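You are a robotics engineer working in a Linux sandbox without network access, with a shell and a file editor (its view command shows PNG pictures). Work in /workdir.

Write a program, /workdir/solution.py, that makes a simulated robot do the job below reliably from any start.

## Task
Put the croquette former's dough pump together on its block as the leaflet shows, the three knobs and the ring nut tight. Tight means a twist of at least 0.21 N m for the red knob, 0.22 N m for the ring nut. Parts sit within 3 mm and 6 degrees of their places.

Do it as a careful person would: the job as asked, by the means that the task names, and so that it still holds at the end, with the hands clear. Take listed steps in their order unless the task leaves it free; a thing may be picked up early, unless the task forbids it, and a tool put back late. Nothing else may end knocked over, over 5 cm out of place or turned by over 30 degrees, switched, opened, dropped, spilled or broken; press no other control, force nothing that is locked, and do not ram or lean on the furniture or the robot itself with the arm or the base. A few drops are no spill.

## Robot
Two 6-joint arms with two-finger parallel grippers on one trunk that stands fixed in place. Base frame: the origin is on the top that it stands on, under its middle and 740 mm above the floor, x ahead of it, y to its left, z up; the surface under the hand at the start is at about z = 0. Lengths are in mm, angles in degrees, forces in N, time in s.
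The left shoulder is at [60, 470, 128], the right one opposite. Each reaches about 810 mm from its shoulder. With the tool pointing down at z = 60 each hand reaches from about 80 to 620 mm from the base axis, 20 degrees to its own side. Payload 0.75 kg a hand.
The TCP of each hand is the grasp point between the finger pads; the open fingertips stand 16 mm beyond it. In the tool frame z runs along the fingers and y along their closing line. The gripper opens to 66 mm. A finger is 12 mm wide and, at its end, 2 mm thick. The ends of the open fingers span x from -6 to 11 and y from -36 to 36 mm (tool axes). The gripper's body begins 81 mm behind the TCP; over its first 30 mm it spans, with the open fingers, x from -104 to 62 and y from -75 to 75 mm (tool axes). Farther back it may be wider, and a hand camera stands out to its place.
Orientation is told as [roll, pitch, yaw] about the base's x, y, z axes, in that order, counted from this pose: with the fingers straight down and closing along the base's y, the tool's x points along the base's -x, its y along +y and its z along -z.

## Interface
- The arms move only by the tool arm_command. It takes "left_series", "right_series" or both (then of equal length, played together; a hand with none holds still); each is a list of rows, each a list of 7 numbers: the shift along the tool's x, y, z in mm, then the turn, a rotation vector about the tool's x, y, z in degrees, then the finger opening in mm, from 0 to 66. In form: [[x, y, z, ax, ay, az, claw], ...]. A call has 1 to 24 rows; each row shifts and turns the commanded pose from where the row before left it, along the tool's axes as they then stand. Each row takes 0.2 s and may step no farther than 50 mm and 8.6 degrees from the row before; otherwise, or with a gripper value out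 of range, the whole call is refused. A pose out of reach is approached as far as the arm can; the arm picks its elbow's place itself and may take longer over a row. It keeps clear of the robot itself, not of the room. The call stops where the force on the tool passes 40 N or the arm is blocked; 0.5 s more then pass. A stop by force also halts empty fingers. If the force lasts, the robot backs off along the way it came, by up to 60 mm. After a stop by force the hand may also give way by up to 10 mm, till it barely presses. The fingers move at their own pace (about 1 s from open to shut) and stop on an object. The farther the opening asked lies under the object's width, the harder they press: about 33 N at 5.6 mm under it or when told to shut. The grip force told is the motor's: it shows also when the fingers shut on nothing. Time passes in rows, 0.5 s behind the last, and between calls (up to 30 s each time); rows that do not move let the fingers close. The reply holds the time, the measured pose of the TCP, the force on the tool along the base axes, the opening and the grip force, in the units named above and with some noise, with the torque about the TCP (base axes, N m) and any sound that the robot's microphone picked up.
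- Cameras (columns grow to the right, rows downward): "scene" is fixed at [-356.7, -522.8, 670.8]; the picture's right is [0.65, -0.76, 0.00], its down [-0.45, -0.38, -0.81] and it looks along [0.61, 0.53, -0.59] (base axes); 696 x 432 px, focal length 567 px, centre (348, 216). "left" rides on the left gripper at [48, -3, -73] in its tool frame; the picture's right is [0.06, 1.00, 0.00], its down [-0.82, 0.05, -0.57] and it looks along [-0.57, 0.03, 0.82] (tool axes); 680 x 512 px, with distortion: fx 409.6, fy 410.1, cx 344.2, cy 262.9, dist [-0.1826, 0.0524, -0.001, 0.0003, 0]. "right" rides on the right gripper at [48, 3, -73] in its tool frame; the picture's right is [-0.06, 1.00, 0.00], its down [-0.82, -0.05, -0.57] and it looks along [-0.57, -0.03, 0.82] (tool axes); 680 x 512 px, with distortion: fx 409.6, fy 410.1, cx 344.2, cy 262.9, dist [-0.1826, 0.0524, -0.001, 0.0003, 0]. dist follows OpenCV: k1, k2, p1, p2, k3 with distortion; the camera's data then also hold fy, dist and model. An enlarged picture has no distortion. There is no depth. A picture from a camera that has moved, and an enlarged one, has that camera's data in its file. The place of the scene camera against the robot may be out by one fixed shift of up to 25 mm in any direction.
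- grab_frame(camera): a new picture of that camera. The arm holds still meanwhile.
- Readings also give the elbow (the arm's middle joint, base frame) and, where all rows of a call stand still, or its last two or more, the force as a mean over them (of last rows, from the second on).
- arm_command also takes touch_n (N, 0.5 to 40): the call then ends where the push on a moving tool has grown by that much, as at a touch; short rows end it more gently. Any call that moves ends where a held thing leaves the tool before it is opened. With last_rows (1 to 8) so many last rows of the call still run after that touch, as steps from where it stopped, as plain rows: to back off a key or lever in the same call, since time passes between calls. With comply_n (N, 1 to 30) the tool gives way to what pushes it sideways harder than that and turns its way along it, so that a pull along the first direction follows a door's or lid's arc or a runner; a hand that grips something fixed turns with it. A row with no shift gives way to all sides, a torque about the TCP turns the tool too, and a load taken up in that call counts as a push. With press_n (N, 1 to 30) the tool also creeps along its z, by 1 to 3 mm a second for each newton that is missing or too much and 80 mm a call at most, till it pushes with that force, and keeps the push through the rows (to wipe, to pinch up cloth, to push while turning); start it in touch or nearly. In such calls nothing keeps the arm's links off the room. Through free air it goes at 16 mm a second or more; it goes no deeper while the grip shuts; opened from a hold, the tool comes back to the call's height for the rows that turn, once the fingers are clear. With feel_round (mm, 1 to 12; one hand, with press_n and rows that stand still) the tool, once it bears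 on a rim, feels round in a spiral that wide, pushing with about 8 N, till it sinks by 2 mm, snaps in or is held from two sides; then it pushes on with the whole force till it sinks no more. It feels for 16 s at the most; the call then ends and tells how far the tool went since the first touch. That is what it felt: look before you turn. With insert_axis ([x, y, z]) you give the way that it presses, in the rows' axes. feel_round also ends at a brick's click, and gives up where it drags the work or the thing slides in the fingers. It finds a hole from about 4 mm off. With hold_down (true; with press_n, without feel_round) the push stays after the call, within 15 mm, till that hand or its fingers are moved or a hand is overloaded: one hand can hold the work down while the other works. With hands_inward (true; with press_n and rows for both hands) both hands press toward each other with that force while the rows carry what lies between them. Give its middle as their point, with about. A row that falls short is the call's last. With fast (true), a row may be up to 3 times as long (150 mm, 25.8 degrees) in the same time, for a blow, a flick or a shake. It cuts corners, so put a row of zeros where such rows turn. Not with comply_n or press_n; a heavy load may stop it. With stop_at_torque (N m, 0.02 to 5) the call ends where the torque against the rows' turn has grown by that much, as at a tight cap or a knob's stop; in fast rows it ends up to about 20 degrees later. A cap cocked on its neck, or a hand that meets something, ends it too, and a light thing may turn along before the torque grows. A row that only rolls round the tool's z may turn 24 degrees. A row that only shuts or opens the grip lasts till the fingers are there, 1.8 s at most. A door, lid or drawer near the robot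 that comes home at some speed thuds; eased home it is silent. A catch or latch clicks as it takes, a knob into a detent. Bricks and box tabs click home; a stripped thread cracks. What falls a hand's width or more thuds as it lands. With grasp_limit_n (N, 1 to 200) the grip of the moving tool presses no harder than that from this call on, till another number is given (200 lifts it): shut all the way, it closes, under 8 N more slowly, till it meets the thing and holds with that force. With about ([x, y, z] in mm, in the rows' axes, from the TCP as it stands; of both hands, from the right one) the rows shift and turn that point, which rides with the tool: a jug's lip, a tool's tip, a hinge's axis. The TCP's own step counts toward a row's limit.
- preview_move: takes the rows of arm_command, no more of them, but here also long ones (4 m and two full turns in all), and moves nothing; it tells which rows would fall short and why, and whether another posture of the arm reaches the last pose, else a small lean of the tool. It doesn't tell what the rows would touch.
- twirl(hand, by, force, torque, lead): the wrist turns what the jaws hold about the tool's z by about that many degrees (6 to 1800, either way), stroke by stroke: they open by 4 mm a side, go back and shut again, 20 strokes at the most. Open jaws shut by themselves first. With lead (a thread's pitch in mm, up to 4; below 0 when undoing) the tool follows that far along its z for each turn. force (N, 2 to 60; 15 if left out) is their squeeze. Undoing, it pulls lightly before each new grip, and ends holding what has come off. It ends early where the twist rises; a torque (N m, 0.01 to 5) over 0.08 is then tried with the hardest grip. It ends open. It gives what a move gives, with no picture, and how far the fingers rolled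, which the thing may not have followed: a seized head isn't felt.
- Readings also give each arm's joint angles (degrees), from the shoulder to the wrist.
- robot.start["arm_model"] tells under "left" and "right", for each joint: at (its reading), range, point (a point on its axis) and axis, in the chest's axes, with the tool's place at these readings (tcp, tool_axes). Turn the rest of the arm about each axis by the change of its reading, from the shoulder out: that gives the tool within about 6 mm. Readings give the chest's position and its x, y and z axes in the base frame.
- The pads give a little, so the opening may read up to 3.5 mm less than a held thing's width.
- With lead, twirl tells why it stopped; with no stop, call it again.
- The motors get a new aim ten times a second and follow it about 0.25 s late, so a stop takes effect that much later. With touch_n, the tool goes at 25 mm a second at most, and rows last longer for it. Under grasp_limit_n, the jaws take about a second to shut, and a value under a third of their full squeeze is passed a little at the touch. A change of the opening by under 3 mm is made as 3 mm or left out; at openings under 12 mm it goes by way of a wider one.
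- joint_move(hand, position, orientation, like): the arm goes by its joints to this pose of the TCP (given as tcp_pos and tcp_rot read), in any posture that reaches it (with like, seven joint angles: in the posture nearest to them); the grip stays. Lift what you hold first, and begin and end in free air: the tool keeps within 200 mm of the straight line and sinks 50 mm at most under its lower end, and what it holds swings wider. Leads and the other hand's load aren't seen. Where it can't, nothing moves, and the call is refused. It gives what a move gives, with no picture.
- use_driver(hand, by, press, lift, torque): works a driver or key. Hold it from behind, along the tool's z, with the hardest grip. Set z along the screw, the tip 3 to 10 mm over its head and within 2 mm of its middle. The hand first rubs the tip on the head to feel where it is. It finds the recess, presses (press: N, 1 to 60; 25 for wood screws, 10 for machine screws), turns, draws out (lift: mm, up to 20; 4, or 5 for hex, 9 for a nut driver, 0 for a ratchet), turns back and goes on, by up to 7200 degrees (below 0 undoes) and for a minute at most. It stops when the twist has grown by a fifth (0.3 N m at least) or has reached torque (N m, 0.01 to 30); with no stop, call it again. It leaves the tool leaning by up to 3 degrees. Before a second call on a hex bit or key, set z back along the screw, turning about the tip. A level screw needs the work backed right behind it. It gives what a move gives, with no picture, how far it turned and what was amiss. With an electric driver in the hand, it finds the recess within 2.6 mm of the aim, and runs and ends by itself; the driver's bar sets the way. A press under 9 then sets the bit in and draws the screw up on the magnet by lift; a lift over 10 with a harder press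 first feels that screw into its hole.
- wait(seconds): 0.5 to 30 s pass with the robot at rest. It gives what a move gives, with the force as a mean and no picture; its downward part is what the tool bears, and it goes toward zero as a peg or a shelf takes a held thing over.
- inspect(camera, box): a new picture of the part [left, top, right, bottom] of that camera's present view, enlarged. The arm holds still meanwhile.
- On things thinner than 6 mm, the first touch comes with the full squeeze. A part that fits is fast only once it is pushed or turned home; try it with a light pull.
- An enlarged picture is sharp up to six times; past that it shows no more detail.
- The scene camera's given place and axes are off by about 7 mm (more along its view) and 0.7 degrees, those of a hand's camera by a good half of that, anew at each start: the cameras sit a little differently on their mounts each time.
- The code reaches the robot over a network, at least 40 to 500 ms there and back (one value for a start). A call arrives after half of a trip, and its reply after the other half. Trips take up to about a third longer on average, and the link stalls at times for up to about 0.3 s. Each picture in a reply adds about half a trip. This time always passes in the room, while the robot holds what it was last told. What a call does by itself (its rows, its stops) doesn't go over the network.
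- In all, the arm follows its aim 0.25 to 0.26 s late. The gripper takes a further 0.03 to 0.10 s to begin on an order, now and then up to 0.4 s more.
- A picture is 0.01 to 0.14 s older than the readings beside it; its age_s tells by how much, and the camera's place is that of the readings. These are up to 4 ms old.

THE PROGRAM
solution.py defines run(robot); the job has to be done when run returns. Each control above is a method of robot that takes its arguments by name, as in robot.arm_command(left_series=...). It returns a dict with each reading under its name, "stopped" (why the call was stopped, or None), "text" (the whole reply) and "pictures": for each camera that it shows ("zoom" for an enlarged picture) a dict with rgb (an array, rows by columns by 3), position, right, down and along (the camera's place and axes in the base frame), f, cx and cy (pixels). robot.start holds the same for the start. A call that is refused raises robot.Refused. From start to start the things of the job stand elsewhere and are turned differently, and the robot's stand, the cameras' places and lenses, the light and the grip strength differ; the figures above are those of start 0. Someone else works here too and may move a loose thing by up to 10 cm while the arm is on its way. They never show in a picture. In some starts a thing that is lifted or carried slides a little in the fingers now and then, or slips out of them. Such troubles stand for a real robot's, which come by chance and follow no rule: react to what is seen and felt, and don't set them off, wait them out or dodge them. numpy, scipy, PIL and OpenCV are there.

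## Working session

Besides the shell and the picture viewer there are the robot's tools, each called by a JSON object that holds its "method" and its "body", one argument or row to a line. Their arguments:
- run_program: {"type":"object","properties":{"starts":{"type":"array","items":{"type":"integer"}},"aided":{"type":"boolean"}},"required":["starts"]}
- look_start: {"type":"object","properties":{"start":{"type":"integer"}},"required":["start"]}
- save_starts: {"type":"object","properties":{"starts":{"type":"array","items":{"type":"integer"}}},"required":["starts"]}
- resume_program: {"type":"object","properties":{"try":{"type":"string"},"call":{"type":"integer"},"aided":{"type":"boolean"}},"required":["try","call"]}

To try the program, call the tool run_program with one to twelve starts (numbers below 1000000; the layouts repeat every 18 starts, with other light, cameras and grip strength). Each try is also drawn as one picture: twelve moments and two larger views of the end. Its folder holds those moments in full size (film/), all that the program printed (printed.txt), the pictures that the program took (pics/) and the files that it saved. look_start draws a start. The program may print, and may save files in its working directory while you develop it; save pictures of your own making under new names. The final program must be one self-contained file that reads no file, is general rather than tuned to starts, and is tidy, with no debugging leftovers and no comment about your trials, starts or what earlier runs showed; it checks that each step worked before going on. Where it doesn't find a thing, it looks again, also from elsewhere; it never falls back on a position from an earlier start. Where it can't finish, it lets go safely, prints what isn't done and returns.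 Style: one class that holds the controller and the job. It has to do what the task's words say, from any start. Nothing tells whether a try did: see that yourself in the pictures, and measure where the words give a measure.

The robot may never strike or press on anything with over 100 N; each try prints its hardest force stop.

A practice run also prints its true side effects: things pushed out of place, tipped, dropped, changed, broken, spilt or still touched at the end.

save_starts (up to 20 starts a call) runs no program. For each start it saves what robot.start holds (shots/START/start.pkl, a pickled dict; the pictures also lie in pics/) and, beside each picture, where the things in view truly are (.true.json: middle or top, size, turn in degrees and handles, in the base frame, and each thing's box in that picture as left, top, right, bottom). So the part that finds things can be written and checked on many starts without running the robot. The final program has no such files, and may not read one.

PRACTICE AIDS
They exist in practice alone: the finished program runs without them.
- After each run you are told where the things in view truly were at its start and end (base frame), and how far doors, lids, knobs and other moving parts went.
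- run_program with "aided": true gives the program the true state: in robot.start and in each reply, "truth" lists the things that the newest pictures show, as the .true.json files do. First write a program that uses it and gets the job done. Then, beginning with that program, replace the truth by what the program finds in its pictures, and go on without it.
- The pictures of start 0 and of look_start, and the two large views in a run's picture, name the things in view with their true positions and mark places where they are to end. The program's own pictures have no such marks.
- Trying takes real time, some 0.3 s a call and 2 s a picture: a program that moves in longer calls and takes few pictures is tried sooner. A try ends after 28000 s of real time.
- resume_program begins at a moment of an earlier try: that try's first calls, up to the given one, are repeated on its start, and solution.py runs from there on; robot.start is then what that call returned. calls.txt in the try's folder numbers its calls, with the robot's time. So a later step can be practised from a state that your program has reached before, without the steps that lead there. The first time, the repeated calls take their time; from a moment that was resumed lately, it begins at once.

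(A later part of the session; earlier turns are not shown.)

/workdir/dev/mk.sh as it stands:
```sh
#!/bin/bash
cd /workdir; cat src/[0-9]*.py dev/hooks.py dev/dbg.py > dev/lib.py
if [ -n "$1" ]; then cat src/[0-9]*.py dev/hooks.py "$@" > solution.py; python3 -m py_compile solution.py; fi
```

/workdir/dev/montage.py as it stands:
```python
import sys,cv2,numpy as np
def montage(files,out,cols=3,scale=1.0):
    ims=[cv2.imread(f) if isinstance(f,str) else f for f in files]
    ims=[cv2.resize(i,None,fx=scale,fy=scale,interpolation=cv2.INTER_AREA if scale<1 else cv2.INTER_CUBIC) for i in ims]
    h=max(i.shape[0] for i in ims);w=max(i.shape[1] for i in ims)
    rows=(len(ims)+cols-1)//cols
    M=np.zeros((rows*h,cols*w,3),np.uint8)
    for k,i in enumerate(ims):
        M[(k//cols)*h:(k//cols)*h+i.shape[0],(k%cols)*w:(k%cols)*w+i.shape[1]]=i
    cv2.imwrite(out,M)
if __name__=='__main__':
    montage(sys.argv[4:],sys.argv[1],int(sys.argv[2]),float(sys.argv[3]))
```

```bash
cd /workdir; cat src/65_plan.py src/70_hand.py dev/hooks.py dev/r3.py
```

```text
    # ------------------------------------------------------------ what stands where

    def table_part(self, view):
        """The part of a view that shows the table, without the leaflet and the block."""
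        hidden = outlines_of(view, BLOCK, self.block)
        if self.leaflet is not None:
            paper = np.r_[leaflet_face(np.linspace(-215, 215, 12), [[0], [130], [270]]), [(195, -215, 0), (195, 215, 0)]]
            hidden.append(hull(project(view, apply(self.leaflet, paper))))
        return without(view.free * area_mask(view, WORK_AREA), hidden, 3)

    def spot(self, views, kinds):
        """The parts of these kinds that the views show on the table, the surest first."""
        fits = []
        for view in views:
            free = self.table_part(view)
            colours = colour_masks(view, free)
            for kind in kinds:
                found = spot_cover(view, free, WORK_AREA) if kind is COVER else spot_by_colour(view, kind, free, colours)
                fits += [(fit.score, kind, fit.frame) for fit in found if fit.score > (0.6 if kind is COVER else 0.38)]
        parts = []
        for score, kind, frame in sorted(fits, key=lambda entry: -entry[0]):
            if all(norm(frame[:2, 3] - other.frame[:2, 3]) > 22 for other in parts):
                parts.append(SimpleNamespace(kind=kind, frame=upright((*frame[:2, 3], 0), yaw_of(frame)),
                                             home=None, grip=None, hole=None))
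        return parts

    def survey(self):
        """Calibrates both arms and finds the block, the leaflet and the parts."""
        views = []
        for arm in self.arms[::-1]:
            self.make_room(arm)
            views += self.look_round(arm, SURVEY)
            if not any(self.sight_block(view) for view in views[-len(SURVEY):]) and self.block is None:
                raise Setback('the pump block was not found')
            self.gauge_arm(arm)
        for view in views:
            view.camera = self.camera_at(view.arm, view.angles)
            self.sight_block(view)
        for view in views:
            view.camera = self.camera_at(view.arm, view.angles)
        self.leaflet = find_leaflet(views)
        for part in self.spot(views, ON_TABLE):
            if len(self.loose(part.kind)) < part.kind.count:
                self.parts.append(part)
        for holder in self.loose(HOLDER):
            self.parts += [SimpleNamespace(kind=SHAFT, frame=holder.frame @ pose((*hole, 4)), home=None, grip=None,
                                           hole=hole) for hole in HOLDER_HOLES]

    def loose(self, kind):
        return [part for part in self.parts if part.kind is kind and part.home is None]

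    def obstacles(self, but=None):
        """Points on everything that a hand has to keep clear of."""
        points = [apply(self.block, BLOCK.rims[::3, :3]), *lathe((48, 20), (48, 45), *((25, z) for z in range(60, 400, 30)))]
        for arm in self.arms:
            points += lathe((100, 15), (80, 50), (80, 90), (60, 130), centre=arm.chain.shoulder[:2])
        if self.leaflet is not None:
            points.append(apply(self.leaflet, leaflet_face(np.linspace(-214, 214, 30), np.c_[0:271:15])))
            points.append(apply(self.leaflet, [(x, y, 0) for x in range(0, 200, 15) for y in (-214, 214)]))
        points += [apply(part.frame, part.kind.shape.rims[::4, :3]) for part in self.parts if part is not but]
        return np.vstack(points)

    # ------------------------------------------------------------ planning

    def routes(self, arm, start, goal):
        """Ways from start to goal over everything on the table: straight first, then by open space."""
        level = 14 + max(STUD_Z, *(part.frame[2, 3] + part.kind.shape.height for part in self.parts
                                   if part is not arm.held))

        def raised(tool):
            lowest = apply(tool, (0, 0, FINGERTIPS))[2]
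            if arm.held:
                lowest = min(lowest, apply(tool @ arm.held.grip, arm.held.kind.shape.corners)[:, 2].min())
            return within_reach(arm.chain, lifted(tool, max(0, level - lowest)), 3)

        first, last = raised(start), raised(goal)
        polar = [to_polar(arm.chain, tool) for tool in (first, last)]
        middle = [from_polar(arm.chain, np.r_[-45 * arm.side, 360, max(first[2, 3], last[2, 3]) + 10, end[3:]]) for end in polar]
        for way in ([first, last], [first, *middle, last]):
            way = [tool for before, tool in zip([start, *way], way) if norm(step_between(before, tool)) > 1]
            yield [*way[:-1], goal] if way and norm(step_between(way[-1], goal)) <= 1 else [*way, goal]

    def route(self, arm, start, goal, points):
        """The way with more room round the hand and its load, as far as that matters."""
        def room(way):
            least = 10.0
            for tool in (tool for leg in zip(way, way[1:-1]) for tool in sweep(arm.chain, *leg, 40)):
                least = min(least, hand_clearance(tool, arm.opening, points))
                if arm.held:
                    least = min(least, load_clearance(arm.held.kind.shape, tool @ arm.held.grip, points))
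            return least

        return max(self.routes(arm, start, goal), key=room)

    def travel(self, arm, goal):
        self.move(arm, *self.route(arm, arm.tool, goal, self.obstacles(arm.held)))

    def make_room(self, arm):
        """Takes the other arm out of this one's way."""
        for other in self.arms:
            if other is not arm:
                self.park(other)

    def park(self, arm):
        if not arm.parked:
            rest = hand_pose((260, 390 * arm.side, 200), -20 * arm.side)
            (self.travel if self.parts else self.move)(arm, rest)
            arm.parked = True

    def passable(self, arm, goals):
        """Whether the arm can pass through these poses, by its model and by the robot's own word."""
        poses = self.poses_through(arm, goals, 60)
        path = self.joint_path(arm, poses)
        if path is None:
            return False
        ends = {int(np.argmin([norm(step_between(goal, tool)) for tool in poses])) for goal in goals}
        chosen = sorted(ends | {*np.linspace(0, len(path) - 1, 24 - len(ends)).round().astype(int)})
        aims = [forward(arm.chain, angles)[0] for angles in (arm.command, *(path[i] + arm.sag for i in chosen))]
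        rows = [[*map(float, step_between(np.eye(4), inv(a) @ b)), float(arm.opening)] for a, b in zip(aims, aims[1:])]
        return 'fall short' not in self.robot.preview_move(**{f'{arm.name}_series': rows})['text']

    @staticmethod
    def strain(arm, tool, opening, points, rise=0.0):
        """How awkward a pose is for an arm; infinite if it is out of reach or too tight."""
        spare = np.minimum(spare_reach(arm.chain, tool), spare_reach(arm.chain, lifted(tool, rise)))
        twist = abs(to_polar(arm.chain, tool)[3])
        if spare.min() < 3 or twist > 160:
            return np.inf
        room = hand_clearance(tool, opening, points)
        if room < 0.5:
            return np.inf
        return (twist / 70) ** 2 + np.sum(np.maximum(0, 1 - spare / 22) ** 2) * 6 + max(0, 1 - room / 14) ** 2 * 8

    def options(self, parts, targets, upright_only):
        """Every way to take one of the parts to one of the targets, the easiest first."""
        found = []
        for part, arm in product(parts, self.arms):
            kind, points = part.kind, self.obstacles(part)

            @lru_cache(None)
            def putting(index, yaw, pitch):
                target = targets[index]
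                return self.strain(arm, grasp_pose(kind, target.frame, yaw, pitch), kind.width + 8, points, target.rise)

            for pitch, yaw in product((0,) if upright_only else PITCHES, range(-180, 180, 15)):
                grasp = grasp_pose(kind, part.frame, yaw, pitch)
                taking = self.strain(arm, grasp, min(WIDEST, kind.width + 16), points, 0 if part.hole is None else 20)
                for index, target in enumerate(targets if np.isfinite(taking) else ()):
                    turned = yaw + round(yaw_of(target.frame) - yaw_of(part.frame)) * target.keyed
                    cost, end = min((putting(index, end, pitch), end) for end in
                                    wrap(np.arange(0, 360, kind.period if target.keyed else 15) + turned))
                    if np.isfinite(cost):
                        found.append(SimpleNamespace(cost=taking + cost + (pitch / 11) ** 2, arm=arm, part=part,
                                                     target=target, yaw=yaw, pitch=pitch, end_yaw=end))
        return sorted(found, key=lambda option: option.cost)

    def choose(self, options):
        """The first option that the arm can really go through."""
        for option in options[:60]:
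            arm, kind = option.arm, option.part.kind
            self.make_room(arm)
            grasp = grasp_pose(kind, option.part.frame, option.yaw, option.pitch)
            put = grasp_pose(kind, option.target.frame, option.end_yaw, option.pitch)
            way = self.route(arm, arm.tool, self.hover_over(arm, kind, grasp), self.obstacles())
            if self.passable(arm, [*way, grasp, *next(self.routes(arm, grasp, put))]):
                LOG('chosen', kind.name, arm.name, 'cost %.1f' % option.cost, option.yaw, option.pitch, option.end_yaw, option.part.frame[:3, 3], option.target.frame[:3, 3])  # dev
                return option
        return None

    @staticmethod
    def hover_over(arm, kind, grasp):
        back = max(40.0, (kind.shape.height + 14 - kind.tips) / -grasp[2, 2])
        return within_reach(arm.chain, grasp @ pose((0, 0, -back)), 3)

    # ------------------------------------------------------------ handling a part

    def set_fingers(self, arm, opening, **options):
        arm.opening = min(WIDEST, opening)
        reply = self.play(arm, [np.zeros(6)], **options)
        LOG('fingers', opening, arm.width, reply[arm.name + '_grasp_force'], reply['stopped'] or '')  # dev

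    def examine(self, part, view):
        """Measures a loose part in a close view; False if it does not stand where it was thought to."""
        start = part.frame
        if part.hole is not None:
            holder = self.loose(HOLDER)[0]
            if not self.examine(holder, view):
                return False
            start = holder.frame @ pose((*part.hole, 4))
        doubt, reaches = ((1, 1, 0.5, 0.3, 0.3, 1), (4, 3, 2)) if part.hole is not None else ((4, 4, 1, 0.25, 0.25, 8), (14, 9, 5, 3, 2, 2))
        fit = fit_shape(view, part.kind.showing, start, doubt, reaches)
        LOG('examine', part.kind.name, '%.2f' % fit.support, fit.count, step_between(start, fit.frame))  # dev
        DRAW(view, part.kind.showing, fit.frame)  # dev
        if fit.support < 0.45:
            return False
        part.frame = fit.frame
        return True

    def pick(self, option):
        arm, part, kind = option.arm, option.part, option.part.kind
        arm.opening = min(WIDEST, kind.width + 16)
        self.travel(arm, self.hover_over(arm, kind, grasp_pose(kind, part.frame, option.yaw, option.pitch)))
        if not self.examine(part, self.look(arm)):
            part.frame = None
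            raise Setback(f'the {kind.name} is not where it was')
        grasp = grasp_pose(kind, part.frame, option.yaw, option.pitch)
        self.move(arm, grasp @ pose((0, 0, -3)), stride=12)
        self.settle(arm, grasp)
        grip = inv(arm.tool) @ part.frame
        self.set_fingers(arm, 0, grasp_limit_n=kind.squeeze)
        if not kind.width - 6 < arm.width < kind.width + 3:
            raise Setback(f'the fingers missed the {kind.name}')
        grip[1, 3] = 0
        arm.held, part.grip, part.hole = part, grip, None
        self.move(arm, lifted(arm.tool, 22), stride=8)

    def measure_load(self, arm, view):
        """Measures how the part sits in the fingers."""
        part = arm.held
        fit = fit_shape(seen_from(view, arm.tool), part.kind.shape, part.grip, (1.5, 0.6, 1.2, 0.6, 1.5, 3), (9, 6, 4, 3, 2, 2))
        LOG('load', part.kind.name, '%.2f' % fit.support, fit.count, step_between(part.grip, fit.frame), 'tool', arm.tool[:3, 3])  # dev
        DRAW(view, part.kind.shape, arm.tool @ fit.frame)  # dev
        CHECK(self, part.kind, arm.tool @ fit.frame)  # dev
        part.grip = fit.frame

    def block_seen(self, arm, view):
        """The block's pose as this view has it, which takes in what the calibration misses here."""
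        hidden = [outline for part in self.parts if part.home or part is arm.held for outline in outlines_of(
            view, part.kind.showing if part.home else part.kind.shape, arm.tool @ part.grip if part is arm.held else part.frame)]
        fit = fit_shape(view, BLOCK, self.block, (1, 1, 0.8, 0.2, 0.2, 0.3), (5, 3, 2, 2), without(view.free, hidden, 3))
        LOG('block here', '%.2f' % fit.support, fit.count, step_between(self.block, fit.frame))  # dev
        DRAW(view, BLOCK, fit.frame, without(view.free, hidden, 3))  # dev
        return fit.frame if fit.support > 0.5 and fit.count > 30 else self.block

    def holding_at(self, arm, frame, keyed, yaw):
        """The tool pose that has the held part at frame, with the hand turned near to yaw."""
        kind, tool = arm.held.kind, frame @ inv(arm.held.grip)
        spin = wrap(yaw - yaw_of(tool))
        if keyed:
            spin = kind.period * np.round(spin / kind.period)
        return frame @ upright((0, 0, 0), spin) @ inv(arm.held.grip)

    def line_up(self, option):
        """Brings the held part just over its place; gives the tool pose that has it seated."""
        arm, target = option.arm, option.target
        seated = self.holding_at(arm, target.frame, target.keyed, option.end_yaw)
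        self.travel(arm, lifted(seated, target.rise + 6))
        for _ in range(3):
            self.settle(arm, lifted(seated, target.rise), arm.held.grip[:3, 3], 1.0)
            view = self.look(arm)
            self.measure_load(arm, view)
            frame = self.block_seen(arm, view) @ inv(self.block) @ target.frame
            seated = self.holding_at(arm, frame, target.keyed, option.end_yaw)
            miss = step_between(lifted(seated, target.rise) @ arm.held.grip, arm.tool @ arm.held.grip)
            LOG('miss', miss)  # dev
            if norm(miss[:2]) < 2 and norm(miss[3:]) < 2:
                break
        self.settle(arm, lifted(seated, target.rise - 2), arm.held.grip[:3, 3], 0.5)
        return seated

    def let_go(self, arm):
        part = arm.held
        self.set_fingers(arm, part.kind.width + 10)
        arm.held = None
        self.move(arm, within_reach(arm.chain, lifted(arm.tool, max(30, part.kind.shape.height - part.kind.tips + 12)), 3), stride=15)

import pickle,sys,os,time,traceback
np.set_printoptions(precision=2,suppress=True,linewidth=250)
OUT=[None];NPIC=[0];CALLS=[0];LAST={}
def LOG(*a):
    if OUT[0] is None: OUT[0]=open('out.txt','w')
    print('[%d %.0fs]'%(CALLS[0],LAST.get('t',0)),*a,file=OUT[0],flush=True)
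def SAVE(job,view):
    NPIC[0]+=1;a=view.arm
    d={k:v for k,v in vars(view).items() if k not in('arm','image','free')}
    d.update(hand=a.name,width=a.width,tool=a.tool,mount=a.mount,offsets=a.offsets,block=job.block,truth=LAST.get('truth'),held=getattr(a.held,'grip',None),heldkind=getattr(getattr(a.held,'kind',None),'name',None))
    pickle.dump(d,open('v%03d.pkl'%NPIC[0],'wb'));view.number=NPIC[0];LOG('picture',NPIC[0],a.name,'grain %.3f'%view.grain)
class Spy:
    def __init__(s,robot): s.r=robot;s.start=robot.start;s.Refused=robot.Refused;LAST['truth']=robot.start.get('truth')
    def __getattr__(s,name):
        f=getattr(s.r,name)
        def g(**k):
            CALLS[0]+=1;r=f(**k)
            for key in('t','truth'):
                if key in r and (key=='truth' or r[key]): LAST[key]=r[key]
            if name=='grab_frame' and 'truth' in r: ALLTRUTH.append(r['truth'])
            if name not in('arm_command','grab_frame'): LOG(name,{a:b for a,b in k.items() if 'series' not in a},r['text'][:700].replace('\n',' | '))
            elif name=='arm_command' and any(w in r['text'].lower() for w in('sound','heard','click','thud','crack')): LOG('SOUND',r['text'][:900].replace('\n',' | '))
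            return r
        return g
DRAWN={}
def DRAW(view,shape,frame,free=None):
    n=view.number
    if n not in DRAWN: DRAWN.clear();DRAWN[n]=[cv2.resize(np.ascontiguousarray(view.rgb[...,::-1]),None,fx=1.5,fy=1.5,interpolation=cv2.INTER_CUBIC),0]
    im,k=DRAWN[n];DRAWN[n][1]+=1
    for u in edge_pixels(view,shape,frame,view.free if free is None else free)[1]: cv2.circle(im,tuple(np.round(((u+.5)*1.5-.5)*16).astype(int)),8,[(0,255,0),(255,0,255),(255,255,0),(0,128,255)][k%4],-1,cv2.LINE_AA,4)
    cv2.imwrite('o%03d.jpg'%n,im,[1,90])
TN={'gear':'pump gear','filling tube':'filling tube','seal':'nozzle seal','nozzle':'dough nozzle','knob':'red knob','ring nut':'ring nut','shaft block':'shaft block','cover':'pump cover','shaft':'gear shaft'}
def middle(kind,frame): return apply(frame,(44.5 if kind is COVER else 0,0,kind.shape.height/2))
def GAUGE(job):
    T=[t for ts in ALLTRUTH for t in ts];A=[];B=[]
    for p in job.parts:
        c=[np.array(t['centre']) for t in T if t['name']==TN[p.kind.name]]
        if c:
            m=middle(p.kind,p.frame);b=min(c,key=lambda c:norm(c-m))
            if norm(b-m)<20: A.append(m[:2]);B.append(b[:2])
    if len(A)<3: job.gauge=np.eye(4);return
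    A,B=np.array(A),np.array(B);a,b=A-A.mean(0),B-B.mean(0);th=np.degrees(np.arctan2((a[:,0]*b[:,1]-a[:,1]*b[:,0]).sum(),(a*b).sum()))
    G=upright((0,0,0),th);G[:2,3]=B.mean(0)-G[:2,:2]@A.mean(0);job.gauge=G
    LOG('gauge',G[:2,3],th,'res',norm(A@G[:2,:2].T+G[:2,3]-B,axis=1),'true block',(G@job.block)[:2,3],yaw_of(G@job.block))
ALLTRUTH=[]
def CHECK(job,kind,frame):
    m=apply(job.gauge,middle(kind,frame));c=[t for t in LAST.get('truth') or [] if t['name']==TN[kind.name]]
    if c:
        t=min(c,key=lambda t:norm(t['centre']-m));LOG('  truth',kind.name,'in block',apply(inv(job.gauge@job.block),t['centre']),t['foot_top_z'],'yaw',t['yaw'],'tilt',t['tilt'],'est-true',m-t['centre'],'est tilt %.1f'%tilt_of(frame))
KINDS={k.name:k for k in(*ON_TABLE,SHAFT)}
class _P(pickle.Pickler):
    def persistent_id(s,o): return next((n for n,k in KINDS.items() if o is k),None)
class _U(pickle.Unpickler):
    def persistent_load(s,n): return KINDS[n]
def STATE(job,tag=''):
    with open('state%03d.pkl'%CALLS[0],'wb') as f: _P(f).dump({k:v for k,v in vars(job).items() if k!='robot'})
    LOG('STATE',CALLS[0],tag)
def RESUME(robot,fn):
    job=PumpJob.__new__(PumpJob);job.robot=Spy(robot);vars(job).update(_U(open(fn,'rb')).load());CALLS[0]=int(fn[-7:-4])
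    if 'left_tcp_pos' in robot.start: job.take_readings(robot.start)
    return job
def place_test(s,kind,spots,z,entry,over=3):
    done=[p.home for p in s.parts if p.kind is kind and p.home]
    T=[SimpleNamespace(frame=s.block@upright((*xy,z),0),rise=entry-z+5,keyed=kind is COVER,index=i) for i,xy in enumerate(spots) if i not in[h.index for h in done]]
    if kind is GEAR and done:
        g=[p for p in s.parts if p.kind is GEAR and p.home][0];T[0].keyed=True;T[0].frame=T[0].frame@upright((0,0,0),22.5-yaw_of(inv(s.block)@g.frame))
    o=s.choose(s.options(s.loose(kind),T,bool(kind.pitch)));a=o.arm;p=o.part
    s.pick(o);seat=s.line_up(o);STATE(s,'over '+kind.name)
    s.move(a,lifted(seat,-over),stride=4,free=False);F=a.tool@p.grip;LOG('foot',step_between(o.target.frame,F))
    s.let_go(a);p.home=o.target;v=s.look(a)
    f=fit_shape(v,kind.showing,F,(1.5,1.5,2,1,1,6),(8,5,3,2));p.frame=f.frame;LOG('placed %.2f'%f.support,step_between(o.target.frame,f.frame));DRAW(v,kind.showing,f.frame);CHECK(s,kind,f.frame);STATE(s,'done '+kind.name)
def run(robot):
    s=PumpJob(Spy(robot));L,R=s.arms
    try:
        s.survey();GAUGE(s);LOG([(p.kind.name,*p.frame[:2,3].round().tolist()) for p in s.parts]);STATE(s)
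        for k in(0,0,1,1,2): place_test(s,*STEPS[k])
        print('ok')
    except Exception: traceback.print_exc(file=OUT[0]);OUT[0].flush();print('failed')
```

View /workdir/start0/pics/000_scene.png

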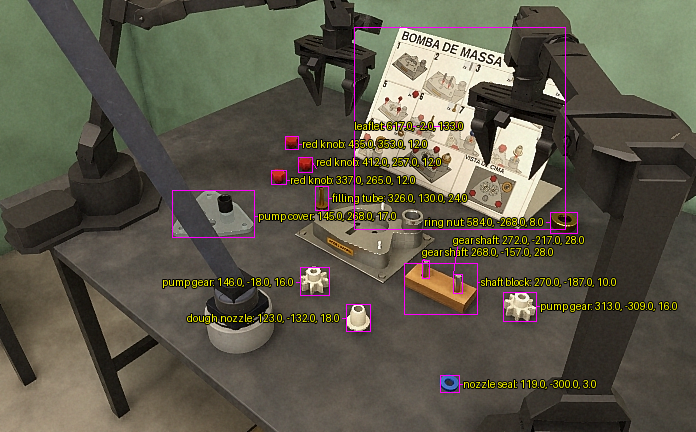

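```bash
cd /workdir; cat dev/fake.py dev/fake2.py dev/dbg.py dev/showv.py; ls runs/006_start1 view shots | head -120; cat shots/0/*.true.json 2>/dev/null | head -50; ls shots/*| head
```

```text
# kinematic stand-in to catch coding errors offline
import sys,pickle,os
sys.path.insert(0,'/workdir');os.makedirs('/tmp/fake',exist_ok=True);os.chdir('/tmp/fake')
from solution import *
class Fake:
    class Refused(Exception): pass
    def __init__(s,n=3):
        s.start=pickle.load(open(f'/workdir/shots/{n}/start.pkl','rb'));s.r=dict(s.start);s.T={h:read_pose(s.r,h) for h in('left','right')};s.ch={h:arm_chain(s.start,h) for h in s.T};s.t=0
    def arm_command(s,**k):
        for h in s.T:
            q=np.array(s.r[h+'_joint angles'])
            for row in k.get(h+'_series',[]):
                assert norm(row[:3])<=50 and norm(row[3:6])<=8.6
                s.T[h]=s.T[h]@pose(row[:3],turn(row[3:6]));q[JOINTS]=solve_angles(s.ch[h],s.T[h],q[JOINTS]);s.r[h+'_gripper_width']=row[6];s.t+=.2
            s.r[h+'_joint angles']=q;s.r[h+'_tcp_pos']=s.T[h][:3,3];s.r[h+'_tcp_rot']=Rotation.from_matrix(s.T[h][:3,:3]@FINGERS_DOWN).as_euler('xyz',degrees=True)
        s.t+=.5;s.r['t']=s.t;return dict(s.r)
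    def grab_frame(s,camera): return s.start
    def preview_move(s,**k): return dict(text='')
if __name__=='__main__':
    f=Fake();s=PumpJob(Spy(f));s.block=upright((258,51,0));L,R=s.arms;s.park(L)
    for a in(R,L):
        s.look_round(a,SURVEY);s.gauge_arm(a);s.park(a)
    print(open('out.txt').read())
from fake import *
import solution
run=sys.argv[1];n=int(run.split('start')[1])
f=Fake(n);s=PumpJob(Spy(f));c=pickle.load(open('/workdir/'+run+'/calib.pkl','rb'));s.block=c['block'];s.gauge=np.eye(4)
sys.path.insert(0,'/workdir/dev');import lib
_,V=lib.load_run('/workdir/'+run);S=V[:4]+V[9:13];s.leaflet=find_leaflet(S);s.parts=s.spot(S,ON_TABLE)
s.parts+=[SimpleNamespace(kind=SHAFT,frame=s.loose(HOLDER)[0].frame@pose((*hole,4)),home=None,grip=None,hole=hole) for hole in HOLDER_HOLES]
print([(p.kind.name,*p.frame[:2,3].round().tolist()) for p in s.parts])
for kind,spots,z,entry in STEPS:
    T=[SimpleNamespace(frame=s.block@upright((*xy,z),0),rise=entry-z+5,keyed=kind is COVER,index=i) for i,xy in enumerate(spots)]
    while T:
        t0=time.time();O=s.options(s.loose(kind),T,bool(kind.pitch));o=s.choose(O)
        if o is None: print(kind.name,'none',len(O));break
        print(kind.name,o.arm.name,'%.1f'%o.cost,o.yaw,o.pitch,o.end_yaw,o.part.frame[:2,3].round(),o.target.index,'%.1fs'%(time.time()-t0),O.index(o))
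        g=grasp_pose(kind,o.part.frame,o.yaw,o.pitch);s.travel(o.arm,s.hover_over(o.arm,kind,g));s.move(o.arm,g);o.arm.held=o.part;o.part.grip=inv(g)@o.part.frame
        s.travel(o.arm,lifted(s.holding_at(o.arm,o.target.frame,o.target.keyed,o.end_yaw),o.target.rise));o.arm.held=None
        o.part.home=o.target;o.part.frame=o.target.frame;T=[t for t in T if t is not o.target]
import pickle,sys,glob,os
np.set_printoptions(precision=2,suppress=True,linewidth=170)
DIST=np.array([-0.1826,0.0524,-0.001,0.0003,0])
def read_pose(r,h): return pose(r[h+'_tcp_pos'],Rotation.from_euler('xyz',r[h+'_tcp_rot'],degrees=True).as_matrix()@FINGERS_DOWN)
def pic_pose(p): return pose(p['position'],Rotation.from_matrix(np.c_[p['right'],p['down'],p['along']]).as_matrix())
def simple_view(p,camera):
    image=cv2.GaussianBlur(np.sqrt(p['rgb'].astype(np.float32)),(0,0),0.7)
    dark=cv2.dilate(cv2.morphologyEx((image.mean(2)<5.8).astype(np.uint8),cv2.MORPH_OPEN,np.ones((21,21))),np.ones((15,15)))
    free=(1-dark).astype(np.float32);free[:4]=free[-4:]=0;free[:,:4]=free[:,-4:]=0
    g=np.linalg.norm(image[:,2:]-image[:,:-2],axis=2)
    return SimpleNamespace(rgb=p['rgb'],image=image,free=free,camera=camera,grain=max(.03,np.median(g)*.7),focal=np.array([p['f'],p.get('fy',p['f'])]),centre=np.array([p['cx'],p['cy']])-.5,distortion=DIST if 'dist' in p else np.zeros(5))
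def overlay(view,items,scale=1,free=None):
    im=cv2.resize(np.ascontiguousarray(view.rgb[...,::-1]),None,fx=scale,fy=scale,interpolation=cv2.INTER_CUBIC)
    for k,(shape,frame) in enumerate(items):
        _,px,_=edge_pixels(view,shape,frame,view.free if free is None else free)
        for u in px: cv2.circle(im,tuple(np.round(((u+.5)*scale-.5)*16).astype(int)),8,[(0,255,0),(255,0,255),(255,255,0),(0,128,255)][k%4],-1,cv2.LINE_AA,4)
    return im
def load_view(fn):
    d=pickle.load(open(fn,'rb'));v=SimpleNamespace(**d)
    v.image=cv2.GaussianBlur(np.sqrt(v.rgb.astype(np.float32)),(0,0),0.7)
    u=SimpleNamespace(**{**d,'camera':v.mount})
    v.free=without(np.pad(np.ones((504,672),np.float32),4),[project(u,finger_shadow(v.width,s)) for s in(-1,1)],7)
    return v
def load_run(run):
    c=pickle.load(open(run+'/calib.pkl','rb'));V=[load_view(f) for f in sorted(glob.glob(run+'/v*.pkl'))]
    for v in V: v.arm=c['arms'][v.hand];v.camera=PumpJob.camera_at(v.arm,v.angles)
    return c,V
import sys,pickle
from montage import montage
# showv.py cols scale run n1 n2 ... [run n1 ...]
ims=[];run=None
for a in sys.argv[3:]:
    if not a.isdigit(): run=a;continue
    ims.append(pickle.load(open('%s/v%03d.pkl'%(run,int(a)),'rb'))['rgb'][...,::-1].copy())
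montage(ims,'/workdir/view/a.png',int(sys.argv[1]),float(sys.argv[2]))
runs/006_start1:
calib.pkl
calls.txt
film
film.png
out.txt
pics
printed.txt
solution.py
start.pkl
v001.pkl
v002.pkl
v003.pkl
v004.pkl
v005.pkl
v006.pkl
v007.pkl
v008.pkl
v009.pkl
v010.pkl
v011.pkl
v012.pkl
v013.pkl
v014.pkl
v015.pkl
v016.pkl
v017.pkl
v018.pkl

shots:
0
1
10
11
12
13
14
15
16
17
2
3
4
5
6
7
8
9

view:
a.png
b.png
shots/0:
pics
start.pkl

shots/1:
pics
start.pkl

shots/10:
pics
```

```bash
cd /workdir; python3 - <<'E'
import re
p='src/65_plan.py';s=open(p).read()
s=s.replace("if all(norm(frame[:2, 3] - other.frame[:2, 3]) > 22 for other in parts):","if all(norm(frame[:2, 3] - other.frame[:2, 3]) > max(22, 0.8 * other.kind.radius * (other.kind is kind))\n                   for other in parts):")
open(p,'w').write(s)
E
bash dev/mk.sh dev/r3.py; cd dev; python3 fake2.py runs/006_start2 2>&1 | tail -20
```

```text
[('cover', 182.0, 173.0), ('shaft block', 209.0, -224.0), ('seal', 211.0, -436.0), ('knob', 300.0, 156.0), ('ring nut', 421.0, -300.0), ('knob', 491.0, -141.0), ('nozzle', 561.0, -183.0), ('gear', 480.0, 58.0), ('filling tube', 503.0, -396.0), ('knob', 369.0, 455.0), ('gear', 414.0, -185.0), ('shaft', 193.0, -250.0), ('shaft', 225.0, -199.0)]
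shaft right 0.9 60 0 60.0 [ 193. -250.] 1 0.6s 0
shaft right 1.0 60 0 60.0 [ 225. -199.] 0 0.2s 0
gear right 1.8 45 0 60.0 [ 414. -185.] 0 0.6s 0
gear left 2.0 -45 -7 -60.0 [480.  58.] 1 0.3s 0
cover left 3.1 -150 0 26.0 [182. 173.] 0 0.2s 0
knob left 1.3 0 0 -60.0 [369. 455.] 0 0.2s 0
knob right 1.5 30 0 60.0 [ 491. -141.] 2 0.1s 0
knob left 1.5 -60 0 -60.0 [300. 156.] 1 0.1s 0
filling tube right 1.0 15 0 45.0 [ 503. -396.] 0 0.3s 0
seal none 0
nozzle right 4.4 30 -14 30.0 [ 561. -183.] 0 0.2s 0
ring nut right 0.9 30 0 60.0 [ 421. -300.] 0 0.1s 0
```

{"method": "run_program", "body": {
  "starts": [2,1],
  "aided": true
}}

```text
start 2: the program ran to its end; ended at 293 s after 157 calls; force stops 0; side effects: none; picture: runs/009_start2/film.png
truly, at the start (base frame, mm): pump gear middle [471.0, 59.0, 16.0], turned 14.0 degrees; pump gear middle [407.0, -184.0, 16.0], turned -32.0 degrees; pump cover middle [130.0, 169.0, 17.0], turned 94.0 degrees; filling tube middle [497.0, -393.0, 24.0], turned -72.0 degrees; nozzle seal middle [206.0, -435.0, 3.0], turned -151.0 degrees; dough nozzle middle [554.0, -181.0, 18.0], turned -71.0 degrees; red knob middle [483.0, -140.0, 12.0], turned 47.0 degrees; red knob middle [360.0, 454.0, 12.0], turned -28.0 degrees; red knob middle [291.0, 157.0, 12.0], turned 122.0 degrees; ring nut middle [415.0, -299.0, 8.0], turned 68.0 degrees; shaft block middle [203.0, -225.0, 10.0], turned -122.0 degrees; leaflet middle [658.0, 89.0, 133.0], turned -88.0 degrees
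truly, at the end (base frame, mm): pump gear middle [308.0, 20.0, 36.0], turned -5.0 degrees; gear shaft middle [308.0, 20.0, 28.0], turned -122.0 degrees; pump gear middle [308.0, -20.0, 36.0], turned -17.0 degrees; pump cover middle [304.0, -1.0, 55.0], turned -90.0 degrees; filling tube middle [497.0, -393.0, 24.0], turned -72.0 degrees; nozzle seal middle [206.0, -435.0, 3.0], turned -151.0 degrees; dough nozzle middle [554.0, -181.0, 18.0], turned -71.0 degrees; red knob middle [360.0, 454.0, 12.0], turned -28.0 degrees; red knob middle [291.0, 157.0, 12.0], turned 122.0 degrees; ring nut middle [415.0, -299.0, 8.0], turned 68.0 degrees; shaft block middle [201.0, -225.0, 10.0], turned -124.0 degrees; leaflet middle [658.0, 89.0, 133.0], turned -88.0 degrees
ok

start 1: the program ran to its end; ended at 268 s after 155 calls; force stops 0; side effects: none; picture: runs/009_start1/film.png
truly, at the start (base frame, mm): gear shaft middle [292.0, -104.0, 28.0], turned -86.0 degrees; pump gear middle [177.0, -106.0, 16.0], turned 77.0 degrees; gear shaft middle [296.0, -164.0, 28.0], turned -86.0 degrees; pump gear middle [105.0, -201.0, 16.0], turned -28.0 degrees; pump cover middle [135.0, 266.0, 17.0], turned -134.0 degrees; filling tube middle [482.0, -227.0, 24.0], turned -143.0 degrees; nozzle seal middle [202.0, -200.0, 3.0], turned 112.0 degrees; dough nozzle middle [592.0, -235.0, 18.0], turned -76.0 degrees; red knob middle [403.0, -130.0, 12.0], turned -19.0 degrees; red knob middle [438.0, 162.0, 12.0], turned -53.0 degrees; red knob middle [439.0, 309.0, 12.0], turned -76.0 degrees; ring nut middle [404.0, -373.0, 8.0], turned -50.0 degrees; leaflet middle [613.0, 40.0, 133.0], turned -100.0 degrees; shaft block middle [294.0, -134.0, 10.0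], turned -86.0 degrees
truly, at the end (base frame, mm): gear shaft middle [307.0, 29.0, 28.0], turned -54.0 degrees; pump gear middle [307.0, 30.0, 36.0], turned 47.0 degrees; gear shaft middle [307.0, 71.0, 28.0], turned -70.0 degrees; pump gear middle [307.0, 71.0, 36.0], turned -69.0 degrees; pump cover middle [304.0, 51.0, 55.0], turned -90.0 degrees; filling tube middle [482.0, -227.0, 24.0], turned -143.0 degrees; nozzle seal middle [202.0, -200.0, 3.0], turned 112.0 degrees; dough nozzle middle [592.0, -235.0, 18.0], turned -76.0 degrees; red knob middle [403.0, -130.0, 12.0], turned -19.0 degrees; red knob middle [438.0, 162.0, 12.0], turned -53.0 degrees; red knob middle [439.0, 309.0, 12.0], turned -76.0 degrees; ring nut middle [404.0, -373.0, 8.0], turned -50.0 degrees; shaft block middle [294.0, -136.0, 10.0], turned -86.0 degrees; leaflet middle [613.0, 40.0, 133.0], turned -100.0 degrees
ok
```

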